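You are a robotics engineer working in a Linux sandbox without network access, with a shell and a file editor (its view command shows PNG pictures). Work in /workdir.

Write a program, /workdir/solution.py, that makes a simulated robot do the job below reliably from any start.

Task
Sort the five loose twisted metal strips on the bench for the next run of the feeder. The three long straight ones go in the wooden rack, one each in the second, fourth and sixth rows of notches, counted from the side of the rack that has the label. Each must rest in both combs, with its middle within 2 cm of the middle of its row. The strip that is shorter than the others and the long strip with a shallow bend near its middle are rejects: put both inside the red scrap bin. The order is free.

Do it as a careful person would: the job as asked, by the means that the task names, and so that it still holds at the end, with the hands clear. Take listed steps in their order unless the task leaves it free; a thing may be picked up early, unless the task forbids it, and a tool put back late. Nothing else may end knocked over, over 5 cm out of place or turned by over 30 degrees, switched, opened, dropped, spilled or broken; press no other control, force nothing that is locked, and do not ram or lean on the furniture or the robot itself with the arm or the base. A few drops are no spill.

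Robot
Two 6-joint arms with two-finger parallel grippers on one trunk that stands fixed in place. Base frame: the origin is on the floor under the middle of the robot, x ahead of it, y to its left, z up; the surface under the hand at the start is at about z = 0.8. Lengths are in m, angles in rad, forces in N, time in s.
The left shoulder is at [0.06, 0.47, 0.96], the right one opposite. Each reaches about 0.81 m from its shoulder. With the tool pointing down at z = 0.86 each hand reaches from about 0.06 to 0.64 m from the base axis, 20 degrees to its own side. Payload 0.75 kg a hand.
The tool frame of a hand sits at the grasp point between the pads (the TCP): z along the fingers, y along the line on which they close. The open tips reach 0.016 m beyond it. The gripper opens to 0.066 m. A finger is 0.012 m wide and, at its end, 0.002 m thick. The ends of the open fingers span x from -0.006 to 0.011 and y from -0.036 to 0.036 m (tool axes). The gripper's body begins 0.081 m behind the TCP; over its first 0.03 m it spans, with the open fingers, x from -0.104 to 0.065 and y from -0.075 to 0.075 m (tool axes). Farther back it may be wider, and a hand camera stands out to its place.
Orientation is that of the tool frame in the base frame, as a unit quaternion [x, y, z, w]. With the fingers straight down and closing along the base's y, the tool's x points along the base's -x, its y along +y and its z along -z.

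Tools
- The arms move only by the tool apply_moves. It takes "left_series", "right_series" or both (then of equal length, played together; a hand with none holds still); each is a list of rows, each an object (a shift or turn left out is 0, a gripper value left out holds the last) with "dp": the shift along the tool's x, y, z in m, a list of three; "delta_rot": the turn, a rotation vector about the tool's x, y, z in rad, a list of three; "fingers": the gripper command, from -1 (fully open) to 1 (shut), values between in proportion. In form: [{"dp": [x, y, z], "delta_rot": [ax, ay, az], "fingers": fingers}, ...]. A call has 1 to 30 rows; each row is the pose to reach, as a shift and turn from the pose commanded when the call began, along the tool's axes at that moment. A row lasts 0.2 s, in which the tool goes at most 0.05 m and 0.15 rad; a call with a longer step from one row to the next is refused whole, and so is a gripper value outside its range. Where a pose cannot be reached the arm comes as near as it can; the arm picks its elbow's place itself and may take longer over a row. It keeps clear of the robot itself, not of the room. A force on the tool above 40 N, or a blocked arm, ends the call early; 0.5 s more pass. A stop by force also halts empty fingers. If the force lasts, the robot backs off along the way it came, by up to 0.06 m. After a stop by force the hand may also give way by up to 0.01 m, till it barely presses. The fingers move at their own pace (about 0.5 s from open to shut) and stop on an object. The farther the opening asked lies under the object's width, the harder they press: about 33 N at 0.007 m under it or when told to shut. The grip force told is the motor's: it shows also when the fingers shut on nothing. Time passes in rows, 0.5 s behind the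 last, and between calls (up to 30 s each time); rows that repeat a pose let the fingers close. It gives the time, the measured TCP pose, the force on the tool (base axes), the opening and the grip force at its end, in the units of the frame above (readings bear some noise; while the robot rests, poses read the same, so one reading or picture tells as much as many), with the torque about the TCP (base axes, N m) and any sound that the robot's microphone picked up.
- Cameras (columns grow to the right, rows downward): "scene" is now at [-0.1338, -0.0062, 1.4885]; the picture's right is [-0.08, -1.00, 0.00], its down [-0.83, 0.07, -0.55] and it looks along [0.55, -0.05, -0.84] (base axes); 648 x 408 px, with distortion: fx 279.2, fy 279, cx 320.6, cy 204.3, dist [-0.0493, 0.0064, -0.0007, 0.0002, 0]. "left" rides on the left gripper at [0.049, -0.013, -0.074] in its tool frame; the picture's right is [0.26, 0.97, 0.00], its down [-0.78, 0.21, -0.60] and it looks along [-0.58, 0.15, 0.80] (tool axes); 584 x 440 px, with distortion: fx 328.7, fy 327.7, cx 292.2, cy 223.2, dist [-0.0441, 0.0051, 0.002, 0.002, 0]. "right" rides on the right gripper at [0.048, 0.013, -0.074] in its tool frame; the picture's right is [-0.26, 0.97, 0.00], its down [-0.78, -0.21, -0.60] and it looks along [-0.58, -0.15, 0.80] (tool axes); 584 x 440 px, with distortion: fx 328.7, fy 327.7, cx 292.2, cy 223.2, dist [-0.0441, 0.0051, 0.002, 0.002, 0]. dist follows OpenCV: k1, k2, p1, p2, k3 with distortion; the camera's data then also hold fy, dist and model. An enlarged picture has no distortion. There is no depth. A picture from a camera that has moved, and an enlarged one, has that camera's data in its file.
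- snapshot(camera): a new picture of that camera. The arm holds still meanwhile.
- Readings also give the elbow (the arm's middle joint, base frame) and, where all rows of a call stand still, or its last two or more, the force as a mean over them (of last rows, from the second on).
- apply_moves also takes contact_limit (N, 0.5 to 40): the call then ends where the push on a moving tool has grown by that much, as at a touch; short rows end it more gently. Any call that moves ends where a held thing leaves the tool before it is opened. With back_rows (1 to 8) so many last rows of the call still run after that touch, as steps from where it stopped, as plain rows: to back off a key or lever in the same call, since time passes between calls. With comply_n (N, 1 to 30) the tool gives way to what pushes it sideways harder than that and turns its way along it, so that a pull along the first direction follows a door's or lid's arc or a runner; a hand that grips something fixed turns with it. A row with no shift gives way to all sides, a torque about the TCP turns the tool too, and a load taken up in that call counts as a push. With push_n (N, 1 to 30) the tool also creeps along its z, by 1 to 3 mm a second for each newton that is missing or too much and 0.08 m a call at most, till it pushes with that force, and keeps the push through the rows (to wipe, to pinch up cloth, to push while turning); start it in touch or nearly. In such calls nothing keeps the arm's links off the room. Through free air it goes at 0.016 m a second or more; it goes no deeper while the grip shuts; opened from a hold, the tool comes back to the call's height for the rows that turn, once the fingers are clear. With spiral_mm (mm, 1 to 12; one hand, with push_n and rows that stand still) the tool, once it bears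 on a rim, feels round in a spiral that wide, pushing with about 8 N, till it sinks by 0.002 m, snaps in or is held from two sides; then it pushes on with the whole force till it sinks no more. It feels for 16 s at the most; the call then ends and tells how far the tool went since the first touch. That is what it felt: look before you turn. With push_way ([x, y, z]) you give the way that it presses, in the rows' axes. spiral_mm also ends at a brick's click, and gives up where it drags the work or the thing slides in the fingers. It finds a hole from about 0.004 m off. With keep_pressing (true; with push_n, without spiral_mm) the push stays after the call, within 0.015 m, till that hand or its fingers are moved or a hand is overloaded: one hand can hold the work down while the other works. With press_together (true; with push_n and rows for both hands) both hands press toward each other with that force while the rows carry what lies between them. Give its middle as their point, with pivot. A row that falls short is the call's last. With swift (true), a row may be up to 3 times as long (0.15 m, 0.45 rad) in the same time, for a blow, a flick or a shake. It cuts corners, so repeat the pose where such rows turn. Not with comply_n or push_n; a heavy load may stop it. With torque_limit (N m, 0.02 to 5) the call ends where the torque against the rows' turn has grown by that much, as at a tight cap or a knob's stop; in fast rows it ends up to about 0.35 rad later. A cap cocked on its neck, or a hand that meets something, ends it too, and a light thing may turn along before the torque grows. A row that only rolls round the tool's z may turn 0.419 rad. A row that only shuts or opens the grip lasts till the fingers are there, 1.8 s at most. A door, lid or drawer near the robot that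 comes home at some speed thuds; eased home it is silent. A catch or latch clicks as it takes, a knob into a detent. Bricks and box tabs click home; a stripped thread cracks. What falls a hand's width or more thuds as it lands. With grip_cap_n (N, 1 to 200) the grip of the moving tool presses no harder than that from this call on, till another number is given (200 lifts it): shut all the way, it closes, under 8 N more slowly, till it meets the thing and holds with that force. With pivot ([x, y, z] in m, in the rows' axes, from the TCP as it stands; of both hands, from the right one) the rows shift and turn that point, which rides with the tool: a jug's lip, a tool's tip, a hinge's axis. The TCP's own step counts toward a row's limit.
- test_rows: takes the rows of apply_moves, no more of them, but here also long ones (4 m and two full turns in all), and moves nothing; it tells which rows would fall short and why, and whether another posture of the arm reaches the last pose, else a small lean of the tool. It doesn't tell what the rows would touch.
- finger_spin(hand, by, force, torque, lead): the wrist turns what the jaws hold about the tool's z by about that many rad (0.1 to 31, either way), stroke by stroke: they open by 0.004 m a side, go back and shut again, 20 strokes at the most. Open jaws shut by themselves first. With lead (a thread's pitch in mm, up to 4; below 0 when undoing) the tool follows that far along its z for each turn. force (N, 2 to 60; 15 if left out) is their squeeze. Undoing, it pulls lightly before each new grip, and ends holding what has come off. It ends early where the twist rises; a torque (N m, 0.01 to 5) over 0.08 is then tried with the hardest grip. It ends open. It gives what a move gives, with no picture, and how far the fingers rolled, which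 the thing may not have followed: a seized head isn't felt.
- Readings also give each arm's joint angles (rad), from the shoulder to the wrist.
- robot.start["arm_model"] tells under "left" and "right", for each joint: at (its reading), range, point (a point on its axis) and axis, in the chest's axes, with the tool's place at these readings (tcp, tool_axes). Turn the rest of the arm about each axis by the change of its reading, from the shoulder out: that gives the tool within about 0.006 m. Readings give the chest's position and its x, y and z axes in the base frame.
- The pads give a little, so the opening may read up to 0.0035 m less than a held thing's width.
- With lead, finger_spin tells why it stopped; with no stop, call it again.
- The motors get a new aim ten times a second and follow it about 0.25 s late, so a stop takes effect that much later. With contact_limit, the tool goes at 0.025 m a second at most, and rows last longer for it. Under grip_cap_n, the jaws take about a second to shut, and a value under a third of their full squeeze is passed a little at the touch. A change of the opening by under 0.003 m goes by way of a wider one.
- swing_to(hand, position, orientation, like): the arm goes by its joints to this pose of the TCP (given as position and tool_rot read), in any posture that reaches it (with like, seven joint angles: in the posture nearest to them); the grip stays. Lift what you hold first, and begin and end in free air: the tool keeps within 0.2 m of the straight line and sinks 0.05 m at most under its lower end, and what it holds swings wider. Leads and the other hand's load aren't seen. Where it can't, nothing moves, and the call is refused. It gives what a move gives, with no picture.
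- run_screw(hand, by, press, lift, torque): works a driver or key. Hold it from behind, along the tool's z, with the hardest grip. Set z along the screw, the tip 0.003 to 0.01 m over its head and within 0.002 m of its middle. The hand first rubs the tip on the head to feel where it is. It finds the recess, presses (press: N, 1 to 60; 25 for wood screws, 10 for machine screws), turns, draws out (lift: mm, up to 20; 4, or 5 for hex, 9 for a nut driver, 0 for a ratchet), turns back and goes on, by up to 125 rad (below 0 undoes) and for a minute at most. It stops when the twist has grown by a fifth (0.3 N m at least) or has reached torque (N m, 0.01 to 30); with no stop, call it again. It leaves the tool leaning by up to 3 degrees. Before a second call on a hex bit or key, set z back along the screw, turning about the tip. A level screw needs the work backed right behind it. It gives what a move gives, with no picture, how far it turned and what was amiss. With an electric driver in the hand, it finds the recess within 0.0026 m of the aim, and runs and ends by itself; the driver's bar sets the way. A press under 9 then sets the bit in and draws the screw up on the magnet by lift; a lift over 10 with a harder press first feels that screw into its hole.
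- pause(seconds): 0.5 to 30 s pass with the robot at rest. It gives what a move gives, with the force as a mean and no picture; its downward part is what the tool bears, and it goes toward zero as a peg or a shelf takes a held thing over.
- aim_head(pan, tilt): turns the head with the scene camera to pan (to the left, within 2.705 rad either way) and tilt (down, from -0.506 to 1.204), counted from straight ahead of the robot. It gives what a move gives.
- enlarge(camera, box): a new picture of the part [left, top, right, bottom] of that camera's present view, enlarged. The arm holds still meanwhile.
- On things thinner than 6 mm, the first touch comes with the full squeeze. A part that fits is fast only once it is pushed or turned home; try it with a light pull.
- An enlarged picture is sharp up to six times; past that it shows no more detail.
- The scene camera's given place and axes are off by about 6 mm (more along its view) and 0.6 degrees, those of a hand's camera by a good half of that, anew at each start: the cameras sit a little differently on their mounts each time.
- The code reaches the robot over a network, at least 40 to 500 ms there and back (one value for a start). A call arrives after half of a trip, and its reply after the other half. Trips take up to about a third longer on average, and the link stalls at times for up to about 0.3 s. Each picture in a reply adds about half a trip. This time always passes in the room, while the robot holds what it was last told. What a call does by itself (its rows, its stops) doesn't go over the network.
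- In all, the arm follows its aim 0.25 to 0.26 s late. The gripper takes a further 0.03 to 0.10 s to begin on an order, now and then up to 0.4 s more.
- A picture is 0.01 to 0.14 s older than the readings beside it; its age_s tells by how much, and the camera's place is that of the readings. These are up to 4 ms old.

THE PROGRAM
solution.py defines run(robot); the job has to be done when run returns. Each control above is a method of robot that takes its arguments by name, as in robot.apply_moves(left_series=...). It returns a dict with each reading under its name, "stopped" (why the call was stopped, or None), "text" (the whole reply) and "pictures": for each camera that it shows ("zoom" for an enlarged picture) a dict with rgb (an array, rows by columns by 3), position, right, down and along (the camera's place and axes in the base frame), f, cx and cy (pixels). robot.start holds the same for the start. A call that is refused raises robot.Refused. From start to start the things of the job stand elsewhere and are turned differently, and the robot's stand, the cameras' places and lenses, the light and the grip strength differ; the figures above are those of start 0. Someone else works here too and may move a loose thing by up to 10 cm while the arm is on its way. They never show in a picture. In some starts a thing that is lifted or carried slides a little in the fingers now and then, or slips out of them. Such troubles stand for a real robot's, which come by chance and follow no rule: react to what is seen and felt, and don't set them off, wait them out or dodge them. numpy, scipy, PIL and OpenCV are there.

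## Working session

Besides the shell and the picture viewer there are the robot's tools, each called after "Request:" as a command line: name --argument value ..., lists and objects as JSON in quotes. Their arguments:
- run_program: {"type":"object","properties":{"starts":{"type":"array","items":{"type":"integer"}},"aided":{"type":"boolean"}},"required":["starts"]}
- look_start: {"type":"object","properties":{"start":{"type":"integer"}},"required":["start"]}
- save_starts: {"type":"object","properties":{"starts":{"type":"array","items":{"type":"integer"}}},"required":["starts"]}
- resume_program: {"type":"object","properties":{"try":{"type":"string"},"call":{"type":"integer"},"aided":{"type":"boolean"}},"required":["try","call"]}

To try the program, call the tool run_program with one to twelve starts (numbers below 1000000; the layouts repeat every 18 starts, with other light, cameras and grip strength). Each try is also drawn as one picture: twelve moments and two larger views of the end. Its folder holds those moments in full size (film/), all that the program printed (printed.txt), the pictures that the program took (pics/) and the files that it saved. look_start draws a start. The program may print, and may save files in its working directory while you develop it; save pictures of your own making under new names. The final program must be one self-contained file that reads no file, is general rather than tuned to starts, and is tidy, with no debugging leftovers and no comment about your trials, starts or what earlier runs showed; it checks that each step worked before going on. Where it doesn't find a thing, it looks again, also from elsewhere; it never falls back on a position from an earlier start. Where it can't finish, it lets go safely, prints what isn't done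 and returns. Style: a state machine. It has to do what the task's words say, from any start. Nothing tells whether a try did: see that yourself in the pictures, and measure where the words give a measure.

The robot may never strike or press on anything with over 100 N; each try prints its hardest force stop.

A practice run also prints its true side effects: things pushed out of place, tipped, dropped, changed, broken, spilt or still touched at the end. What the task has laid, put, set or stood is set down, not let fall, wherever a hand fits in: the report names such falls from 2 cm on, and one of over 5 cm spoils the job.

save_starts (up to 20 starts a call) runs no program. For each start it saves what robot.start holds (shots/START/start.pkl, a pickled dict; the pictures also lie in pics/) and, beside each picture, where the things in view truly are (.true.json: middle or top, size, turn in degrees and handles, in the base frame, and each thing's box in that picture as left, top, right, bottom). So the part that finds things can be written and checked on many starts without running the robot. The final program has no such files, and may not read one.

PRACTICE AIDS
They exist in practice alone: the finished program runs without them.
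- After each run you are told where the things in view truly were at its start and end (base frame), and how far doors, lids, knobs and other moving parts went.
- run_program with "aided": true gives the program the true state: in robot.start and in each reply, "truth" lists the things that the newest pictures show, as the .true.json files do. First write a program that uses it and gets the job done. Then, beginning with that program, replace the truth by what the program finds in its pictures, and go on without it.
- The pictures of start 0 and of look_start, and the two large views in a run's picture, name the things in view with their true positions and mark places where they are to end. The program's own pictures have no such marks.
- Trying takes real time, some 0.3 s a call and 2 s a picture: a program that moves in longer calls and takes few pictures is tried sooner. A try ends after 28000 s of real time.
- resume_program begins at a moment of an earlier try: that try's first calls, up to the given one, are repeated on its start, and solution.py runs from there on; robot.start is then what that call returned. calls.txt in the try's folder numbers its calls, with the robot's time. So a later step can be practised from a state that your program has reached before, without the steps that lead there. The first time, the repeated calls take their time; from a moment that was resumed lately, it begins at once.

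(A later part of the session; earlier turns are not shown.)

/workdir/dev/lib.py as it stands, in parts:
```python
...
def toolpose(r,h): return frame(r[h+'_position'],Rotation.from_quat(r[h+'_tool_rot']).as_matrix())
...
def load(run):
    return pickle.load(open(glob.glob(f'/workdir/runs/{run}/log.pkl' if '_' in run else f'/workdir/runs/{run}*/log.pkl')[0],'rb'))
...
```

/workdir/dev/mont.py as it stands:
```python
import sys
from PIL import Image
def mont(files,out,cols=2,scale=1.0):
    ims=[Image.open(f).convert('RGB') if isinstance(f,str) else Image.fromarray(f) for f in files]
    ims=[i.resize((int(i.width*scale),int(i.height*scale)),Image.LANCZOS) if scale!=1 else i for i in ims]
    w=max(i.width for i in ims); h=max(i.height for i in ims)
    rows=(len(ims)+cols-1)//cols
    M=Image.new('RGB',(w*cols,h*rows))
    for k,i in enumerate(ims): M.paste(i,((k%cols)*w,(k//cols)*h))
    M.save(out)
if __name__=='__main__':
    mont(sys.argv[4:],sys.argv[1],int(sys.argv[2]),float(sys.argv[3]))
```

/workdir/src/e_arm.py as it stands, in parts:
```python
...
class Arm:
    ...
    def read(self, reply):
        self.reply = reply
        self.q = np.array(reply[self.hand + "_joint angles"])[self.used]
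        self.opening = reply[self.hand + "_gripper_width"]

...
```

```bash
cd /workdir; grep -v "carry \|^[0-9]* [0-9]*s c[0-9]* recover" runs/009_start3/trace.txt | cut -c1-230 | sed -n 1,200p | awk 'NR>22' | head -75
```

```text
173 304s c2 survey str(260,-338,809 y90.1 p-0) str(393,-375,809 y90.2 p0) str(462,-379,809 y90.2 p-0) R[] B2 
177 304s c1 choose str(462,-379,809 y90.2 p-0) r RowGoal6 lean[0 0] h[-11.   -0.4   8.6] y1 m0.40 Ttw(460,-380,809 y90) 
177 324s c4 approach str(464,-379,810 y90.1 p0) r RowGoal6 lean[0 0] h[-12.3  -0.    7.6] y0 m0.46 Ttw(460,-380,809 y90) 
   end miss [-1.1  0.1 -1.4] [-0.   0.5 -0.1] F [-1.4, 0.2, 5.4]
189 334s c0 grasp w7.6 h[-12.3  -1.2   6.2] y-0.1 p0.0 
194 334s c3 lift w7.6 h[-10.1  -0.1   8.8] y0.8 p-0.5 m0.39 str(464,-381,835 y89.6 p-0) Ttw(460,-382,837 y90) 
199 342s c4 align w7.7 h[-10.2   0.3   7.3] y0.5 p-2.0 m0.37 str(690,-328,857 y89.5 p-1) Ttw(686,-328,856 y91) rel lean[31  2] z833 
   end miss [-0.1  0.7  3. ] [-0.2 -0.3  0.2] F [2.9, 1.0, 6.1]
205 359s c0 lay str(693,-329,837 y90.4 p-0) 
212 371s c8 inspect str(690,-329,836 y91.3 p1) m0.41 LOOSE Ttw(690,-329,834 y91) 
218 371s c5 survey str(260,-338,809 y90.1 p-0) str(393,-375,809 y90.2 p0) str(690,-329,836 y91.3 p1) R[] B2 
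222 371s c1 choose str(690,-329,836 y91.3 p1) r RowGoal6 lean[32  1] h[-8.9 -0.   6. ] y0 m0.28 Ttw(690,-329,834 y91) 
222 396s c4 approach str(693,-329,836 y91.0 p1) r RowGoal6 lean[32  1] h[-11.1   0.1   6. ] y-0 m0.34 Ttw(690,-329,834 y91) 
   end miss [1.2 0.6 2.5] [ 0.1 -0.6  0. ] F [-2.3, -0.4, 6.1]
230 406s c0 grasp w2.7 h[-10.5   2.6   7.3] y-0.1 p-0.0 
235 406s c3 lift w2.7 h[-10.5   2.6   7.3] y-0.1 p-0.0 m0.14 str(691,-326,856 y91.9 p-0) Ttw(699,-326,851 y75) !! the strip in the fingers cannot be made out
239 406s c2 lift w2.7 h[-10.5   2.6   7.3] y-0.1 p-0.0 m0.14 str(692,-325,859 y91.8 p0) Ttw(700,-326,853 y74) !! the strip in the fingers cannot be made out
243 406s c2 lift w2.7 h[-10.5   2.6   7.3] y-0.1 p-0.0 m0.14 str(692,-325,861 y91.8 p0) Ttw(700,-325,855 y74) !! the strip in the fingers cannot be made out
247 406s c2 lift w2.7 h[-10.5   2.6   7.3] y-0.1 p-0.0 m0.13 str(692,-324,862 y91.8 p0) Ttw(701,-325,856 y74) !! the strip in the fingers cannot be made out
251 419s c0 let_go  
   track Rack 0.04937564025534508
253 430s c11 survey str(260,-338,809 y90.1 p-0) str(393,-375,809 y90.2 p0) str(703,-325,839 y74.2 p3) R[] B2 
261 430s c0 choose  
261 450s c9 inspect str(705,-325,838 y72.1 p2) m0.39 LOOSE Ttw(701,-324,839 y72) 
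267 450s c3 survey str(260,-338,809 y90.1 p-0) str(393,-375,809 y90.2 p0) str(705,-325,838 y72.1 p2) R[] B2 
271 450s c2 choose str(705,-325,838 y72.1 p2) r RowGoal6 lean[31 -8] h[-50.3  -0.1   6. ] y0 m0.36 Ttw(701,-324,839 y72) 
271 477s c4 approach str(705,-325,839 y72.2 p2) r RowGoal6 lean[31 -8] h[-50.    0.1   5.9] y-0 m0.40 Ttw(701,-324,839 y72) 
   end miss [ 6.2 -0.8 15.6] [-0.1 -1.9  0.4] F [-2.4, -0.5, 14.4]
281 486s c0 grasp w0.1 h[-48.3  14.4  15.4] y0.0 p-0.6 !! there is no strip in the fingers
   track Rack 0.015230764373824764
286 496s c18 survey str(260,-338,809 y90.1 p-0) str(393,-375,809 y90.2 p0) sho(718,-337,815 y78.7 p-0) R[] B2 
294 496s c0 choose  
294 526s c9 inspect str(723,-331,821 y73.7 p-4) m0.30 LOOSE Ttw(716,-328,824 y71) 
300 526s c11 survey str(260,-338,809 y90.1 p-0) str(393,-375,809 y90.2 p0) str(744,-318,809 y77.6 p-0) R[] B2 
306 526s c5 choose str(393,-375,809 y90.2 p0) r RowGoal6 lean[0 0] h[-10.4  -0.5   9. ] y2 m0.24 Ttw(390,-375,809 y90) 
306 582s c4 approach str(394,-375,810 y90.1 p0) r RowGoal6 lean[0 0] h[-11.3  -0.2   7.9] y0 m0.45 Ttw(390,-375,809 y90) 
   STOP stopped in row 3 (right hand): the force on the tool passed its limit at 46 N (the readings are from after the stop); the commanded pose is now the measured one
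326 588s c0 grasp  !! the right arm stopped: stopped in row 3 (right hand): the force on the
332 601s c11 survey str(260,-338,809 y90.1 p-0) str(394,-375,810 y90.1 p0) sho(725,-339,809 y78.7 p-0) R[] B2 
341 601s c7 choose str(394,-375,810 y90.1 p0) r RowGoal6 lean[-4  0] h[27.8  0.2  8.4] y1 m0.27 Ttw(392,-375,809 y90) 
341 637s c4 approach str(395,-375,810 y90.5 p0) r RowGoal6 lean[-4  0] h[27.2  0.3  8.3] y1 m0.47 Ttw(392,-375,809 y90) 
   end miss [-0.   0.9  0.5] [-0.2  0.2  0. ] F [0.6, -0.3, 4.8]
353 647s c0 grasp w7.3 h[28.1  0.2  8.9] y0.8 p0.2 
358 647s c3 lift w7.3 h[30.1  1.1 10.9] y1.6 p-0.1 m0.45 str(394,-376,837 y89.9 p-0) Ttw(391,-375,838 y90) 
363 655s c5 align w7.2 h[26.1  1.3  9.4] y1.8 p-0.1 m0.30 str(702,-318,861 y80.5 p-0) Ttw(698,-322,860 y81) rel lean[41 -6] z833 
   end miss [ 2.8  0.1 10.3] [-1.1 -1.   0.9] F [-10.2, -5.4, 10.2]
369 680s c0 lay str(707,-326,845 y81.2 p-1) 
382 690s c5 inspect str(705,-327,843 y80.6 p-7) m0.31 LOOSE Ttw(701,-326,843 y81) 
   track Rack 0.003923217760886127
388 690s c15 survey str(260,-338,809 y90.1 p-0) str(705,-327,843 y80.6 p-7) R[] B2 
392 690s c1 choose str(705,-327,843 y80.6 p-7) r RowGoal6 lean[32  3] h[21.8 -0.4 10.6] y-0 m0.11 Ttw(701,-326,843 y81) 
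392 730s c3 approach str(704,-327,842 y81.2 p-7) r RowGoal6 lean[32  3] h[22.  -0.4 10.7] y-0 m0.41 Ttw(701,-326,843 y81) 
   end miss [1.  0.3 2.1] [-0.1 -0.  -0.1] F [20.8, 6.0, -4.3]
406 739s c0 grasp w7.4 h[21.5 -2.4 11.7] y-0.2 p14.4 
411 739s c2 lift w7.4 h[21.1  0.8 12.8] y2.2 p13.8 m0.41 str(706,-329,872 y79.4 p-6) Ttw(702,-328,873 y80) 
   track Rack 0.005333220238570477
416 744s c1 align w7.4 h[21.1  0.8 12.8] y2.2 p13.8 m0.41 str(702,-326,862 y79.8 p-0) Ttw(697,-325,862 y81) rel lean[33  7] z833 
418 753s c2 stand_by  
427 762s c3 align w7.3 h[72.4  4.6 20.7] y3.2 p11.3 m0.40 str(689,-374,865 y76.1 p-0) Ttw(700,-325,864 y78) rel lean[ 36 -21] z835 !! the strip cannot be laid down as it is held
433 762s c4 lift w7.3 h[72.4  4.  20.7] y3.3 p11.5 m0.50 str(689,-374,866 y76.3 p-0) Ttw(700,-324,864 y78) !! the strip cannot be laid down as it is held
437 762s c3 lift w7.3 h[72.4  3.9 20.5] y3.1 p11.4 m0.51 str(689,-373,865 y76.4 p-0) Ttw(700,-324,863 y78) 
443 780s c3 align w7.3 h[22.9  0.4 14.3] y2.4 p13.1 m0.35 str(332,-227,851 y91.1 p2) Ttw(328,-226,851 y91) rel lean[ 12 -12] z811 
448 787s c5 align w7.3 h[20.8  0.7 13.7] y2.5 p12.3 m0.40 str(328,-277,850 y90.0 p-1) Ttw(325,-278,850 y90) rel lean[ 12 -12] z811 
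   end miss [ 0.5 -0.3 -1. ] [-0.1  0.2  0.3] F [0.0, 1.6, 6.2]
452 804s c0 lay str(331,-280,811 y90.3 p-0) 
459 811s c16 survey str(260,-338,809 y90.1 p-0) str(331,-280,809 y90.7 p0) sho(714,-340,815 y77.4 p0) R[] B2 
469 811s c0 choose  
469 841s c7 inspect str(719,-330,823 y71.1 p-5) m0.37 LOOSE Ttw(714,-329,824 y70) 
475 841s c13 survey str(260,-338,809 y90.1 p-0) str(331,-280,809 y90.7 p0) sho(714,-340,815 y77.4 p-0) R[] B2 
481 841s c0 choose  
481 873s c9 inspect str(719,-330,823 y71.1 p-5) m0.38 LOOSE Ttw(714,-329,824 y70) 
487 873s c12 survey str(260,-338,809 y90.1 p-0) str(331,-280,809 y90.7 p0) sho(714,-340,815 y77.3 p-0) R[] B2 
493 873s c0 choose  
493 905s c7 inspect str(721,-333,821 y72.9 p-4) m0.31 LOOSE Ttw(714,-329,824 y70) 
499 905s c13 survey str(260,-338,809 y90.1 p-0) str(331,-280,809 y90.7 p0) sho(714,-340,815 y77.4 p0) R[] B2 
```

```bash
cd /workdir && for s in 1 16; do grep -v "carry \|end miss\|choose\|grasp \|lift " runs/009_start$s/trace.txt | cut -c1-200 | awk 'NR>14'; echo; done
```

```text
195 351s c4 align w7.8 h[27.9  0.6  8.8] y1.2 p-0.1 m0.43 str(638,-284,860 y89.6 p-0) Ttw(639,-281,859 y90) rel lean[31  0] z833 
201 378s c0 lay str(640,-281,838 y90.4 p0) 
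215 389s c9 inspect str(639,-285,832 y90.5 p0) m0.41 ok Ttw(639,-281,833 y90) 
221 389s c3 survey str(230,-330,809 y90.0 p0) str(337,-332,809 y90.1 p-0) R[6] B2 
225 417s c4 approach str(337,-332,810 y90.0 p0) r RowGoal4 lean[0 0] h[-11.8  -0.1   8.1] y0 m0.45 Ttw(338,-329,809 y90) 
245 437s c5 align w7.7 h[-9.6 -0.4  8. ] y0.2 p0.3 m0.46 str(579,-286,857 y90.2 p0) Ttw(579,-281,857 y90) rel lean[21  0] z833 
251 462s c0 lay str(578,-284,833 y90.3 p0) 
263 473s c7 inspect str(581,-282,832 y90.1 p-0) m0.38 ok Ttw(581,-279,833 y90) 
269 473s c4 survey str(230,-330,809 y90.0 p0) R[6, 4] B2 
273 501s c4 approach str(230,-330,811 y90.0 p0) r RowGoal2 lean[0 0] h[-12.5   0.    7.4] y-0 m0.45 Ttw(231,-327,809 y90) 
293 522s c4 align w7.7 h[-9.9 -0.4  7.9] y0.7 p0.3 m0.45 str(521,-290,863 y90.6 p0) Ttw(521,-286,863 y90) rel lean[5 0] z833 
299 542s c0 lay str(518,-286,833 y90.4 p0) 
308 553s c10 inspect str(534,-286,833 y90.7 p0) m0.38 LOOSE Ttw(535,-282,833 y90) 
   track Rack 0.015995669998379862
314 553s c14 survey str(534,-286,833 y90.7 p0) str(594,-283,833 y90.2 p-0) str(648,-280,838 y92.2 p2) R[] B2 
322 586s c8 inspect str(656,-284,832 y90.0 p-0) m0.45 ok Ttw(655,-280,833 y90) 
328 586s c4 survey str(534,-286,833 y90.7 p0) str(594,-283,833 y90.2 p-0) R[6] B2 
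332 611s c9 inspect str(595,-283,833 y90.6 p0) m0.40 ok Ttw(596,-279,833 y90) 
338 611s c4 survey str(534,-286,833 y90.7 p0) R[6, 4] B2 
342 637s c4 approach str(535,-286,833 y90.2 p1) r RowGoal2 lean[8 0] h[-10.5  -0.2   6. ] y0 m0.48 Ttw(535,-282,833 y90) 
   track Rack 0.002152810501522982
360 655s c5 align w7.7 h[-10.5  -0.5   5.9] y-0.2 p-0.3 m0.45 str(536,-283,862 y90.5 p-0) Ttw(537,-279,862 y90) rel lean[7 0] z833 
366 675s c0 lay str(535,-282,833 y90.6 p0) 
374 686s c10 inspect str(534,-282,833 y90.5 p0) m0.44 ok Ttw(535,-278,833 y90) 
   track Rack 0.0015849456303928208
380 686s c3 survey  R[6, 4, 2] B2 
384 686s c0 recover  

188 301s c5 align w7.5 h[-9.5 -0.7  9.1] y1.7 p-2.4 m0.48 str(688,-328,861 y88.9 p-2) Ttw(689,-329,861 y88) rel lean[31  2] z833 
194 323s c0 lay str(688,-329,834 y90.2 p-0) 
206 333s c7 inspect str(688,-329,832 y89.9 p-0) m0.42 ok Ttw(689,-329,833 y90) 
212 333s c3 survey str(291,-378,808 y90.2 p-0) str(359,-382,809 y90.2 p0) R[6] B2 
216 359s c4 approach str(359,-382,810 y90.2 p0) r RowGoal4 lean[0 0] h[-10.6  -0.1   8.1] y0 m0.48 Ttw(361,-383,809 y90) 
236 376s c4 align w7.7 h[-10.3  -0.1   8.5] y0.7 p0.0 m0.48 str(629,-326,863 y90.7 p0) Ttw(630,-328,863 y90) rel lean[27  0] z833 
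242 398s c0 lay str(629,-329,835 y90.1 p-0) 
254 408s c9 inspect str(629,-330,833 y90.1 p0) m0.50 ok Ttw(630,-330,833 y90) 
260 408s c4 survey str(291,-378,808 y90.2 p-0) R[6, 4] B2 
264 432s c3 approach str(291,-378,810 y90.2 p0) r RowGoal2 lean[0 0] h[-10.8  -0.2   8.1] y0 m0.47 Ttw(293,-379,809 y90) 
282 450s c5 align w7.2 h[-8.5 -0.5  9.6] y2.1 p-1.4 m0.53 str(567,-327,860 y89.0 p-1) Ttw(569,-328,860 y89) rel lean[10  1] z833 
288 469s c0 lay str(568,-329,834 y90.0 p-0) 
298 481s c9 inspect str(574,-327,834 y90.9 p1) m0.41 LOOSE Ttw(577,-328,833 y90) 
   track Rack 0.007536425315632386
304 481s c14 survey str(574,-327,834 y90.9 p1) str(635,-328,833 y90.4 p0) str(688,-324,838 y92.5 p2) R[] B2 
312 511s c8 inspect str(694,-327,833 y91.1 p1) m0.42 ok Ttw(696,-328,833 y90) 
318 511s c4 survey str(574,-327,834 y90.9 p1) str(635,-328,833 y90.4 p0) R[6] B2 
322 530s c9 inspect str(635,-328,833 y90.5 p0) m0.47 ok Ttw(637,-329,833 y90) 
328 530s c3 survey str(574,-327,834 y90.9 p1) R[6, 4] B2 
332 554s c3 approach str(576,-327,832 y90.3 p1) r RowGoal2 lean[12  0] h[-10.5   0.2   6. ] y-0 m0.49 Ttw(577,-328,833 y90) 
350 569s c5 align w7.6 h[-8.9 -0.2  4.5] y0.1 p-0.4 m0.49 str(574,-328,862 y90.3 p-0) Ttw(576,-327,861 y90) rel lean[10  0] z833 
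356 588s c0 lay str(574,-327,833 y90.0 p0) 
366 599s c7 inspect str(575,-325,833 y90.4 p0) m0.40 ok Ttw(577,-325,833 y90) 
372 599s c4 survey  R[6, 4, 2] B2 
376 599s c0 recover  
```

```bash
cd /workdir && cat > dev/t1.py <<'EOF'
exec(open('/workdir/dev/lib.py').read())
log=load(sys.argv[1]); a,b=map(int,sys.argv[2:4]); h=sys.argv[4] if len(sys.argv)>4 else 'right'
for i,(n,k,r) in enumerate(log):
    if a<=i<=b and n!='note':
        T={t['name']:t for t in r.get('truth') or []}
        g=[t for nn,t in T.items() if 'fourth rack' in nn]
        rows=k.get(h+'_series',[])
        tz=toolpose(r,h)[:3,2] if h+'_position' in r else None
        print(i,n[:8],len(rows),rows[-1].get('fingers','') if rows else '',r.get('time'),np.array(r.get(h+'_position',[]))*1e3,'w',r.get(h+'_gripper_width'),'F',r.get(h+'_force'),g and (np.array(g[0]['top'])*1e3,g[0]['yaw']), list(r.get('pictures',{})))
EOF
python dev/t1.py 009_start1 293 312
```

```text
293 enlarge 0  None [] w None F None (array([ 580., -280.,  824.]), -90.0) ['zoom']
295 snapshot 0  None [] w None F None (array([ 580., -280.,  824.]), -90.0) ['right']
297 enlarge 0  None [] w None F None (array([ 580., -280.,  824.]), -90.0) ['zoom']
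299 apply_mo 5  528.7 [ 519.1 -291.9  866.1] w 0.0077 F [18.6, 6.9, -2.5] (array([ 580., -280.,  824.]), -90.0) []
300 apply_mo 3  530.1 [ 520.7 -290.6  869. ] w 0.0077 F [18.4, 8.2, -3.2] (array([ 580., -280.,  824.]), -90.0) []
301 apply_mo 4  531.7 [ 519.6 -291.6  852.6] w 0.0077 F [-0.5, -0.1, 4.4] (array([ 580., -280.,  824.]), -90.0) []
302 apply_mo 2  533.0 [ 522.8 -289.5  852.6] w 0.0077 F [-4.1, -1.7, 3.0] (array([ 580., -280.,  824.]), -90.0) []
303 apply_mo 2  534.2 [ 521.6 -290.5  852.2] w 0.0077 F [15.3, 6.3, -5.7] (array([ 580., -280.,  824.]), -90.0) []
304 apply_mo 4  535.8 [ 519.5 -290.5  840.3] w 0.0077 F [4.1, 2.2, 6.3] (array([ 580., -280.,  824.]), -90.0) []
305 apply_mo 4 -0.33333333333333326 538.0 [ 519.  -290.3  840.3] w 0.0436 F [-4.3, -2.2, -1.3] (array([ 597., -280.,  824.]), -90.0) []
306 apply_mo 5  539.8 [ 518.2 -289.7  870. ] w 0.0436 F [-0.7, -0.9, -8.4] (array([ 596., -280.,  824.]), -90.0) []
307 apply_mo 4 -1.0 541.6 [ 518.3 -289.3  871.1] w 0.0656 F [3.8, 1.0, -6.8] (array([ 596., -280.,  824.]), -90.0) []
308 apply_mo 16  548.1 [ 493.6 -411.9  927.2] w 0.0656 F [12.6, -0.9, -4.5] (array([ 596., -280.,  824.]), -90.0) []
309 snapshot 0  None [] w None F None (array([ 596., -280.,  824.]), -90.0) ['right']
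311 apply_mo 19  553.4 [ 299.8 -469.2 1150. ] w 0.0656 F [10.3, -0.2, 6.8] (array([ 596., -280.,  824.]), -90.0) []
312 enlarge 0  None [] w None F None (array([ 596., -280.,  824.]), -90.0) ['zoom']
```

```bash
cd /workdir && grep -n "" runs/009_start1/calls.txt | sed -n 218,232p | cut -c1-150; python dev/t1.py 009_start16 286 298 | cut -c1-150; python dev/t1.py 009_start3 203 240 | cut -c1-150
```

```text
218:218 521.8 s apply_moves
219:219 522.1 s enlarge
220:220 523.2 s snapshot
221:221 523.6 s enlarge
222:222 528.7 s apply_moves
223:223 530.1 s apply_moves
224:224 531.7 s apply_moves
225:225 533.0 s apply_moves
226:226 534.2 s apply_moves
227:227 535.8 s apply_moves
228:228 538.0 s apply_moves
229:229 539.8 s apply_moves
230:230 541.6 s apply_moves
231:231 548.1 s apply_moves
232:232 548.4 s snapshot
286 enlarge 0  None [] w None F None (array([ 630., -330.,  824.]), -90.0) ['zoom']
288 apply_mo 3  456.8 [ 566.9 -336.7  875.1] w 0.0072 F [8.6, 1.9, -6.9] (array([ 630., -330.,  824.]), -90.0) []
289 apply_mo 4  458.2 [ 567.4 -338.2  858.9] w 0.0072 F [1.8, 2.0, 5.9] (array([ 630., -330.,  824.]), -90.0) []
290 apply_mo 2  459.3 [ 567.3 -337.   857.3] w 0.0072 F [-10.6, -3.0, 2.4] (array([ 630., -330.,  824.]), -90.0) []
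291 apply_mo 2  460.4 [ 568.9 -336.5  860.1] w 0.0072 F [6.5, 1.3, -7.0] (array([ 630., -330.,  824.]), -90.0) []
292 apply_mo 2  461.4 [ 567.7 -336.6  859.2] w 0.0072 F [19.1, 5.1, -4.5] (array([ 630., -330.,  824.]), -90.0) []
293 apply_mo 2  462.5 [ 567.5 -337.5  858.3] w 0.0072 F [-4.9, -1.6, 3.6] (array([ 630., -330.,  824.]), -90.0) []
294 apply_mo 4  464.0 [ 567.9 -338.3  846.6] w 0.0072 F [2.2, 0.6, 5.7] (array([ 630., -330.,  824.]), -90.0) []
295 apply_mo 4 -0.33333333333333326 465.7 [ 567.5 -338.7  845.6] w 0.0443 F [-4.1, -1.0, 3.5] (array([ 637., -329.,  824.]), -90.0) []
296 apply_mo 5  467.4 [ 566.7 -339.7  875. ] w 0.0443 F [2.0, 0.2, -9.2] (array([ 637., -329.,  824.]), -90.0) []
297 apply_mo 4 -1.0 469.1 [ 567.1 -339.3  875.8] w 0.0662 F [3.8, 1.8, -7.9] (array([ 637., -329.,  824.]), -90.0) []
298 apply_mo 15  475.1 [ 535.2 -482.4  941.5] w 0.0662 F [4.8, -1.4, -6.5] (array([ 637., -329.,  824.]), -90.0) []
203 enlarge 0  None [] w None F None (array([ 630., -330.,  824.]), -90.0) ['zoom']
205 apply_mo 3  348.6 [ 686.3 -337.9  868.7] w 0.0077 F [-2.5, 0.5, -7.7] (array([ 630., -330.,  824.]), -90.0) []
206 apply_mo 4  350.2 [ 686.6 -337.5  854.1] w 0.0077 F [4.2, 0.5, 5.7] (array([ 630., -330.,  824.]), -90.0) []
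207 apply_mo 2  351.3 [ 686.  -336.8  852.4] w 0.0077 F [2.2, 0.5, 4.9] (array([ 630., -330.,  824.]), -90.0) []
208 apply_mo 4  352.8 [ 685.8 -337.   843.5] w 0.0077 F [2.9, 1.0, 6.1] (array([ 630., -330.,  824.]), -90.0) []
209 apply_mo 4 -0.33333333333333326 355.4 [ 685.8 -337.2  843.4] w 0.0436 F [-2.2, -0.6, -0.3] (array([ 630., -330.,  824.]), -90.0) []
210 apply_mo 6  357.4 [ 684.5 -335.9  875.3] w 0.0436 F [3.2, 0.8, -7.0] (array([ 630., -330.,  824.]), -90.0) []
211 apply_mo 4 -1.0 359.1 [ 684.8 -335.5  876.7] w 0.0656 F [-1.0, 0.2, -7.9] (array([ 630., -330.,  824.]), -90.0) []
212 apply_mo 21  366.1 [ 564.1 -286.1  940. ] w 0.0656 F [15.5, 7.5, -3.2] (array([ 630., -330.,  824.]), -90.0) []
213 snapshot 0  None [] w None F None (array([ 630., -330.,  824.]), -90.0) ['right']
215 apply_mo 15  370.9 [ 294.7 -467.6 1148.2] w 0.0656 F [9.7, 1.1, 6.7] (array([ 630., -330.,  824.]), -90.0) []
216 enlarge 0  None [] w None F None (array([ 630., -330.,  824.]), -90.0) ['zoom']
218 enlarge 0  None [] w None F None (array([ 630., -330.,  824.]), -90.0) ['zoom']
220 enlarge 0  None [] w None F None (array([ 630., -330.,  824.]), -90.0) ['zoom']
222 apply_mo 21  388.4 [ 682.9 -334.3  923.2] w 0.0656 F [-17.6, -4.7, 0.7] (array([ 630., -330.,  824.]), -90.0) []
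223 snapshot 0  None [] w None F None (array([ 630., -330.,  824.]), -90.0) ['right']
225 apply_mo 4 0.21212121212121215 391.8 [ 683.6 -333.3  923.6] w 0.0256 F [-5.9, -1.6, 1.4] (array([ 630., -330.,  824.]), -90.0) []
226 apply_mo 7  394.4 [ 687.9 -342.7  873.6] w 0.0256 F [-0.5, -0.2, 5.2] (array([ 630., -330.,  824.]), -90.0) []
227 apply_mo 3  395.8 [ 685.3 -339.9  871.3] w 0.0256 F [0.8, -1.5, 3.1] (array([ 630., -330.,  824.]), -90.0) []
228 snapshot 0  None [] w None F None (array([ 630., -330.,  824.]), -90.0) ['right']
230 apply_mo 6  399.4 [ 690.2 -336.8  860.5] w 0.025 F [3.9, 1.3, 13.4] (array([ 634., -329.,  824.]), -90.0) []
231 apply_mo 4 0.5757575757575757 401.2 [ 686.9 -336.3  846.3] w 0.0141 F [0.2, -0.5, 3.8] (array([ 643., -329.,  824.]), -90.0) []
232 apply_mo 3  402.5 [ 686.4 -336.5  843.5] w 0.0146 F [-2.3, -0.4, 6.1] (array([ 643., -329.,  824.]), -90.0) []
233 apply_mo 4 1.0 404.3 [ 687.2 -336.4  845.8] w 0.0064 F [5.4, -0.1, 10.7] (array([ 640., -329.,  824.]), -90.0) []
234 apply_mo 5  406.0 [ 684.9 -335.3  864.1] w 0.0027 F [-0.6, -0.6, -8.8] (array([ 632., -314.,  824.]), -101.0) []
235 snapshot 0  None [] w None F None (array([ 632., -314.,  824.]), -101.0) ['right']
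237 enlarge 0  None [] w None F None (array([ 632., -314.,  824.]), -101.0) ['zoom']
239 snapshot 0  None [] w None F None (array([ 632., -314.,  824.]), -101.0) ['right']
```

```bash
cd /workdir && cp solution.py /tmp/sol_keep.py && cat > solution.py <<'EOF'
import numpy as np, cv2
def run(robot):
    ims=[]
    for w in (None,0.014,0.020,0.028,0.044):
        if w: r=robot.apply_moves(right_series=[{"fingers":1-2*w/0.066}]*4)
        else: r=robot.pause(seconds=0.5)
        g=[t for t in r['truth'] if 'fourth rack' in t['name']]
        print(w,r['right_gripper_width'],r['right_force'],r['right_position'],g and g[0]['top'])
        p=robot.enlarge(camera='right',box=[170,130,430,330])['pictures']['zoom']
        ims.append(cv2.resize(p['rgb'],(520,400)))
    ims.append(cv2.resize(robot.snapshot(camera='right')['pictures']['right']['rgb'],(520,400)))
    cv2.imwrite('m.png',np.vstack([np.hstack(ims[:3]),np.hstack(ims[3:])])[...,::-1])
EOF
```

```text
(no output)
```

Request:
resume_program --try "009_start1" --call 227 --aided true

```text
start 1: the program ran to its end; ended at 543 s after 11 calls; force stops 0; side effects: none; picture: runs/010_start1/film.png
truly, at the start (base frame, m): twisted metal strip middle [0.443, -0.334, 0.809], turned -90.0 degrees; sixth rack groove top [0.64, -0.28, 0.824], turned -90.0 degrees; twisted metal strip middle [0.338, -0.329, 0.809], turned -90.0 degrees; fourth rack groove top [0.58, -0.28, 0.824], turned -90.0 degrees; twisted metal strip middle [0.231, -0.327, 0.809], turned -90.0 degrees; second rack groove top [0.52, -0.28, 0.824], turned -90.0 degrees; short twisted strip middle [0.262, 0.222, 0.809], turned 95.0 degrees; red scrap bin middle [0.522, 0.084, 0.862], turned -170.0 degrees; bent twisted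 strip middle [0.379, 0.12, 0.809], turned -90.0 degrees; second tube brush tuft middle [0.471, 0.402, 0.814], slid to -0.0 (shut 0.0, open 0.002); first tube brush tuft middle [0.479, 0.402, 0.814], slid to -0.0 (shut 0.0, open 0.002); red emergency stop middle [0.628, 0.458, 0.892], slid to 0.0 (shut 0.0, open 0.008); third tube brush tuft middle [0.471, 0.402, 0.806], slid to -0.0 (shut 0.0, open 0.002); fourth tube brush tuft middle [0.479, 0.402, 0.806], slid to -0.0 (shut 0.0, open 0.002); black lift switch middle [0.628, 0.525, 0.876], turned to 0.0 degrees (shut 0.0, open 60.0); brass push rod middle [0.524, 0.55, 0.81], turned -89.0 degrees
truly, at the end (base frame, m): twisted metal strip middle [0.642, -0.28, 0.833], turned -90.0 degrees; sixth rack groove top [0.643, -0.28, 0.824], turned -90.0 degrees; twisted metal strip middle [0.583, -0.279, 0.833], turned -90.0 degrees; fourth rack groove top [0.583, -0.28, 0.824], turned -90.0 degrees; twisted metal strip middle [0.522, -0.282, 0.833], turned -90.0 degrees; second rack groove top [0.523, -0.28, 0.824], turned -90.0 degrees; short twisted strip middle [0.565, 0.135, 0.813], turned 100.0 degrees; red scrap bin middle [0.522, 0.084, 0.862], turned -170.0 degrees; bent twisted strip middle [0.587, 0.105, 0.812], turned -81.0 degrees; wooden strip rack middle [0.568, -0.28, 0.816], turned -90.0 degrees; pliers middle [0.571, -0.533, 0.808], turned 0.0 degrees; second tube brush tuft middle [0.471, 0.402, 0.814], slid to -0.0 (shut 0.0, open 0.002); first tube brush tuft middle [0.479, 0.402, 0.814], slid to -0.0 (shut 0.0, open 0.002); third tube brush tuft middle [0.471, 0.402, 0.806], slid to -0.0 (shut 0.0, open 0.002); fourth tube brush tuft middle [0.479, 0.402, 0.806], slid to -0.0 (shut 0.0, open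 0.002); red emergency stop middle [0.628, 0.458, 0.892], slid to 0.0 (shut 0.0, open 0.008)
truly, parts that move: second tube brush tuft slides from 0 (shut) to 2 (open) mm: -0 at the start, -0 to -0 on the way, -0 at the end; first tube brush tuft slides from 0 (shut) to 2 (open) mm: -0 at the start, -0 to -0 on the way, -0 at the end; red emergency stop slides from 0 (shut) to 8 (open) mm: 0 at the start, 0 to 0 on the way, 0 at the end; third tube brush tuft slides from 0 (shut) to 2 (open) mm: -0 at the start, -0 to -0 on the way, -0 at the end; fourth tube brush tuft slides from 0 (shut) to 2 (open) mm: -0 at the start, -0 to -0 on the way, -0 at the end; black lift switch turns from 0 (shut) to 60 (open) degrees: 0 at the start, 0 to 0 on the way, 0 at the end; green feed button slides from 0 (shut) to 5 (open) mm: -0 at the start, -0 to -0 on the way, -0 at the end; wooden strip lift slides from 0 (shut) to 50 (open) mm: -0 at the start, -0 to -0 on the way, -0 at the end
None 0.0073 [-1.0, 1.4, 5.8] [0.5199, -0.2906, 0.8408] [0.581, -0.28, 0.824]
0.014 0.0142 [5.8, 3.3, 1.2] [0.5203, -0.2904, 0.8407] [0.583, -0.28, 0.824]
0.02 0.0206 [6.8, 3.3, 1.2] [0.5203, -0.2903, 0.8406] [0.583, -0.28, 0.824]
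0.028 0.0282 [6.3, 2.9, 1.7] [0.5202, -0.2903, 0.8404] [0.583, -0.28, 0.824]
0.044 0.0443 [7.2, 3.9, 0.6] [0.5201, -0.2902, 0.8403] [0.583, -0.28, 0.824]
```

View /workdir/runs/010_start1/m.png

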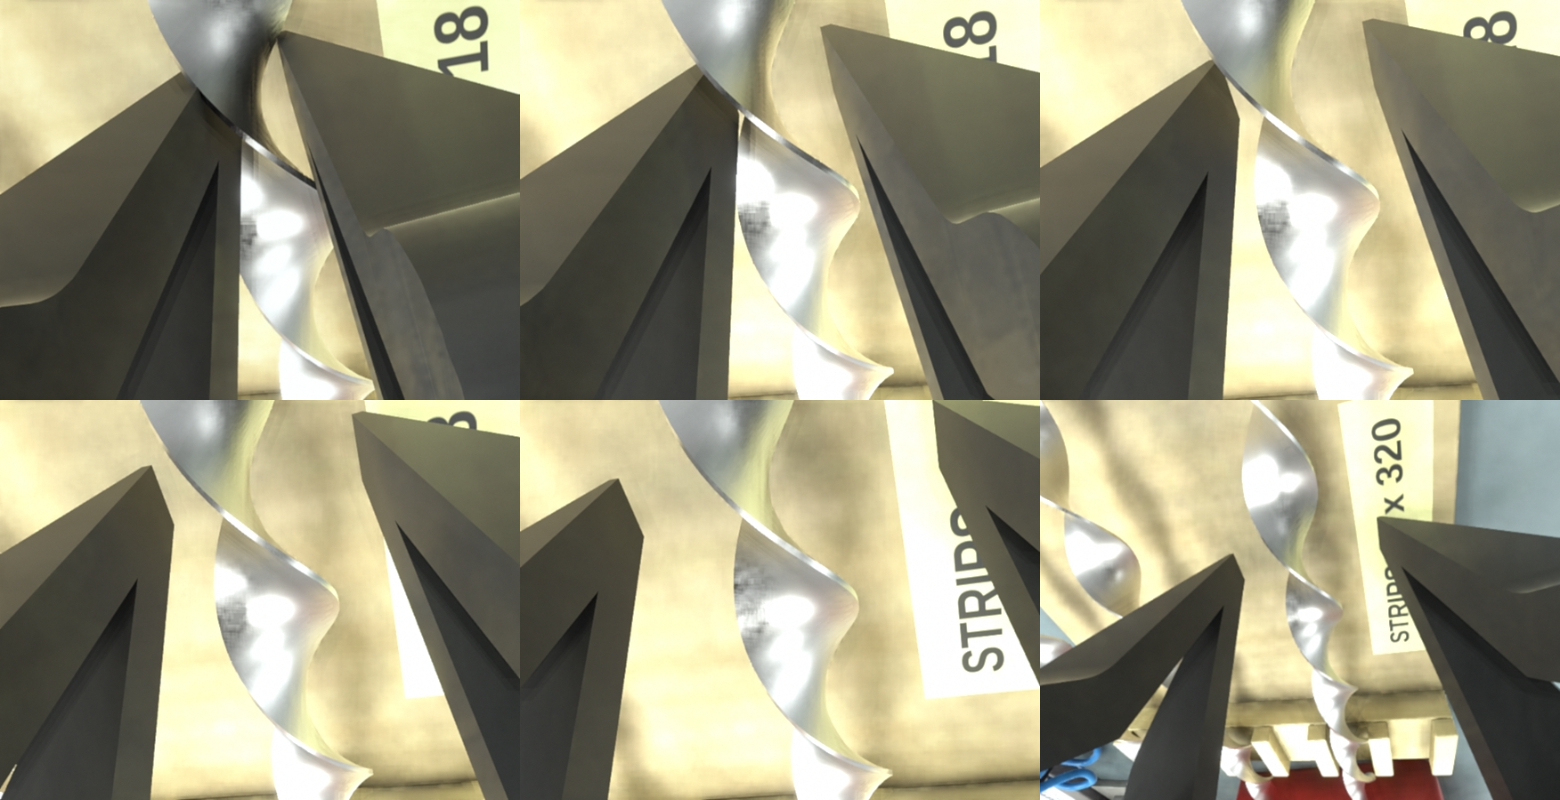

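```bash
cd /workdir && cat > solution.py <<'EOF'
import numpy as np
def run(robot):
    def g(w,n=4,**k):
        ws=np.atleast_1d(w); rows=[{"fingers":float(1-2*a/0.066)} for a in ws]; rows+=rows[-1:]*(n-1)
        return robot.apply_moves(right_series=rows,**k)
    def st(r):
        T={t['name']:t for t in r['truth']}
        s=min((t for t in r['truth'] if 'twisted' in t['name']),key=lambda t:np.linalg.norm(np.array(t['centre'])-r['right_position']))
        return f"{T['fourth rack groove']['top'][0]*1e3:.0f}/{s['centre'][0]*1e3:.0f}/{s['centre'][2]*1e3:.0f} w{r['right_gripper_width']*1e3:.1f} f{r['right_finger_force']:.0f}"
    print('fast',st(robot.pause(seconds=.5)),'->',st(g(.044)))
    for name,cap in(('fast',200),('step',200),('ramp',200),('fast',12),('fast',6),('fast',20)):
        o=[]
        for k in range(3):
            g(.014); a=st(g(0,6,grip_cap_n=cap))
            if name=='step': g(.012); g(.018)
            if name=='ramp': g([.004,.008,.012,.016,.02],1)
            o.append(a+' -> '+st(g(.044)))
        print(name,cap,' | '.join(o))
EOF
```

```text
(no output)
```

Request:
resume_program --try "009_start1" --call 227 --aided true

```text
start 1: the program ran to its end; ended at 674 s after 65 calls; force stops 0; side effects: none; picture: runs/011_start1/film.png
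truly, at the start (base frame, m): twisted metal strip middle [0.443, -0.334, 0.809], turned -90.0 degrees; sixth rack groove top [0.64, -0.28, 0.824], turned -90.0 degrees; twisted metal strip middle [0.338, -0.329, 0.809], turned -90.0 degrees; fourth rack groove top [0.58, -0.28, 0.824], turned -90.0 degrees; twisted metal strip middle [0.231, -0.327, 0.809], turned -90.0 degrees; second rack groove top [0.52, -0.28, 0.824], turned -90.0 degrees; short twisted strip middle [0.262, 0.222, 0.809], turned 95.0 degrees; red scrap bin middle [0.522, 0.084, 0.862], turned -170.0 degrees; bent twisted strip middle [0.379, 0.12, 0.809], turned -90.0 degrees; second tube brush tuft middle [0.471, 0.402, 0.814], slid to -0.0 (shut 0.0, open 0.002); first tube brush tuft middle [0.479, 0.402, 0.814], slid to -0.0 (shut 0.0, open 0.002); red emergency stop middle [0.628, 0.458, 0.892], slid to 0.0 (shut 0.0, open 0.008); third tube brush tuft middle [0.471, 0.402, 0.806], slid to -0.0 (shut 0.0, open 0.002); fourth tube brush tuft middle [0.479, 0.402, 0.806], slid to -0.0 (shut 0.0, open 0.002); black lift switch middle [0.628, 0.525, 0.876], turned to 0.0 degrees (shut 0.0, open 60.0); brass push rod middle [0.524, 0.55, 0.81], turned -89.0 degrees
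truly, at the end (base frame, m): twisted metal strip middle [0.639, -0.28, 0.833], turned -90.0 degrees; sixth rack groove top [0.639, -0.28, 0.824], turned -90.0 degrees; twisted metal strip middle [0.58, -0.279, 0.833], turned -90.0 degrees; fourth rack groove top [0.579, -0.28, 0.824], turned -90.0 degrees; twisted metal strip middle [0.519, -0.28, 0.833], turned -90.0 degrees; second rack groove top [0.519, -0.28, 0.824], turned -90.0 degrees; short twisted strip middle [0.565, 0.135, 0.813], turned 100.0 degrees; red scrap bin middle [0.522, 0.084, 0.862], turned -170.0 degrees; bent twisted strip middle [0.587, 0.105, 0.812], turned -81.0 degrees; wooden strip rack middle [0.564, -0.28, 0.816], turned -90.0 degrees; pliers middle [0.571, -0.533, 0.808], turned 0.0 degrees; second tube brush tuft middle [0.471, 0.402, 0.814], slid to -0.0 (shut 0.0, open 0.002); first tube brush tuft middle [0.479, 0.402, 0.814], slid to -0.0 (shut 0.0, open 0.002); third tube brush tuft middle [0.471, 0.402, 0.806], slid to -0.0 (shut 0.0, open 0.002); red emergency stop middle [0.628, 0.458, 0.892], slid to 0.0 (shut 0.0, open 0.008); brass push rod middle [0.524, 0.55, 0.81], turned -89.0 degrees
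truly, parts that move: second tube brush tuft slides from 0 (shut) to 2 (open) mm: -0 at the start, -0 to -0 on the way, -0 at the end; first tube brush tuft slides from 0 (shut) to 2 (open) mm: -0 at the start, -0 to -0 on the way, -0 at the end; red emergency stop slides from 0 (shut) to 8 (open) mm: 0 at the start, 0 to 0 on the way, 0 at the end; third tube brush tuft slides from 0 (shut) to 2 (open) mm: -0 at the start, -0 to -0 on the way, -0 at the end; fourth tube brush tuft slides from 0 (shut) to 2 (open) mm: -0 at the start, -0 to -0 on the way, -0 at the end; black lift switch turns from 0 (shut) to 60 (open) degrees: 0 at the start, 0 to 0 on the way, 0 at the end
fast 581/520/834 w7.3 f28 -> 583/522/833 w44.4 f0
fast 200 580/520/833 w7.6 f28 -> 580/520/833 w43.6 f0 | 580/520/833 w7.9 f28 -> 580/521/833 w43.8 f0 | 580/520/833 w7.5 f28 -> 580/520/833 w43.7 f0
step 200 580/521/833 w7.9 f28 -> 580/520/833 w44.0 f0 | 580/520/833 w7.7 f28 -> 580/520/833 w43.6 f0 | 580/520/833 w7.8 f28 -> 580/519/833 w43.5 f0
ramp 200 580/520/833 w7.4 f28 -> 580/520/833 w44.4 f0 | 580/520/833 w7.5 f28 -> 580/520/833 w43.7 f0 | 580/520/833 w7.4 f28 -> 580/520/833 w43.3 f0
fast 12 580/520/833 w7.9 f15 -> 580/520/833 w43.7 f0 | 580/520/833 w7.9 f19 -> 580/520/833 w43.9 f0 | 580/520/833 w7.7 f10 -> 580/520/833 w43.7 f0
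fast 6 580/519/833 w8.4 f5 -> 580/519/833 w44.2 f0 | 579/519/833 w7.7 f7 -> 579/518/833 w43.9 f0 | 579/519/833 w8.2 f6 -> 579/519/833 w44.1 f0
fast 20 579/519/833 w7.7 f20 -> 579/519/833 w43.8 f0 | 579/519/833 w7.7 f22 -> 579/519/833 w43.7 f0 | 579/519/833 w7.6 f22 -> 579/519/833 w43.5 f0
```

```bash
cd /workdir && cat > dev/t2.py <<'EOF'
exec(open('/workdir/dev/lib.py').read())
for run in sys.argv[1:]:
    log=[e for e in load(run) if e[0]!='note']; o=[]
    prev=None
    for n,k,r in log:
        if n!='apply_moves': continue
        for h in('left','right'):
            rows=k.get(h+'_series')
            if rows and 'fingers' in rows[-1] and prev is not None and prev[h+'_gripper_width']<.012 and rows[-1]['fingers']<.9:
                def near(r): return min((t for t in r['truth'] if 'twisted' in t['name']),key=lambda t:np.linalg.norm(np.array(t['centre'])-r[h+'_position']))
                a,b=near(prev),near(r); d=(np.array(b['centre'])-a['centre'])*1e3
                T=toolpose(r,h)
                o.append(f"{h[0]}w{prev[h+'_gripper_width']*1e3:.1f} f{prev[h+'_finger_force']:.0f} y{T[0,1]:+.0f} d{np.int32(np.round(d))}")
        prev=r
    print(run,' | '.join(o))
EOF
python dev/t2.py 007_start1 007_start17 007_start9 008_start0 009_start1 009_start9 009_start16 009_start3
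```

```text
007_start1 rw7.3 f28 y-1 d[1 0 0] | rw7.1 f28 y-1 d[-4  0 -4] | lw7.6 f28 y+1 d[  0   2 -10] | rw7.2 f28 y-1 d[  5  -1 -24] | rw7.8 f28 y-1 d[0 0 0] | lw3.0 f28 y+1 d[8 0 0]
007_start17 rw7.5 f28 y-1 d[-4  0 -4] | rw7.0 f28 y-1 d[-2  1 -4] | lw7.2 f28 y+1 d[  0   0 -19] | rw7.4 f28 y-1 d[ 0  0 -1] | lw3.5 f27 y+1 d[0 0 0]
007_start9 rw8.0 f25 y-1 d[10  1  2] | rw7.8 f25 y-1 d[0 0 0] | rw7.8 f24 y-1 d[ 0  2 -2] | lw7.5 f24 y+1 d[ 0  1 -5] | lw5.6 f24 y+1 d[1 0 0]
008_start0 lw6.9 f33 y+1 d[  0   0 -23] | lw4.3 f33 y+1 d[0 3 0] | rw7.5 f33 y-1 d[-3  0 -4] | rw2.7 f33 y-1 d[-1  0 -2] | rw7.7 f32 y-1 d[ 0 -1 -2]
009_start1 lw7.9 f28 y+1 d[-1  2 -7] | lw3.3 f28 y+1 d[6 0 0] | rw7.8 f28 y-1 d[-4 -2 -5] | rw7.7 f28 y-1 d[ 1  1 -1] | rw7.7 f28 y-1 d[16  1  0] | rw7.7 f28 y-1 d[-1  0  0]
009_start9 lw6.9 f24 y-1 d[-2  1 -5] | lw6.9 f24 y+1 d[ -6   3 -13] | rw7.5 f24 y-1 d[0 0 0] | rw7.9 f23 y-1 d[ 0  0 -5] | rw7.5 f25 y-1 d[ 1  0 -2]
009_start16 lw5.1 f32 y+1 d[ -1   0 -21] | lw5.4 f33 y+1 d[1 0 0] | rw7.0 f33 y-1 d[-1  1  0] | rw7.7 f33 y-1 d[ 0  0 -2] | rw7.2 f33 y-1 d[ 7  1 -2] | rw7.6 f33 y-1 d[1 0 0]
009_start3 lw5.4 f33 y+1 d[ -1  -2 -18] | lw5.4 f33 y+1 d[-15   0   0] | rw7.7 f33 y-1 d[ 0 -1 -3] | rw2.9 f33 y-1 d[1 0 0] | rw0.1 f26 y-1 d[0 0 0] | rw7.7 f33 y-1 d[-2  1 -3] | rw7.3 f33 y-1 d[ 1  0 -3] | rw7.4 f33 y-1 d[-2  1 -1] | rw3.2 f33 y+1 d[ 8 -2 -3]
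```

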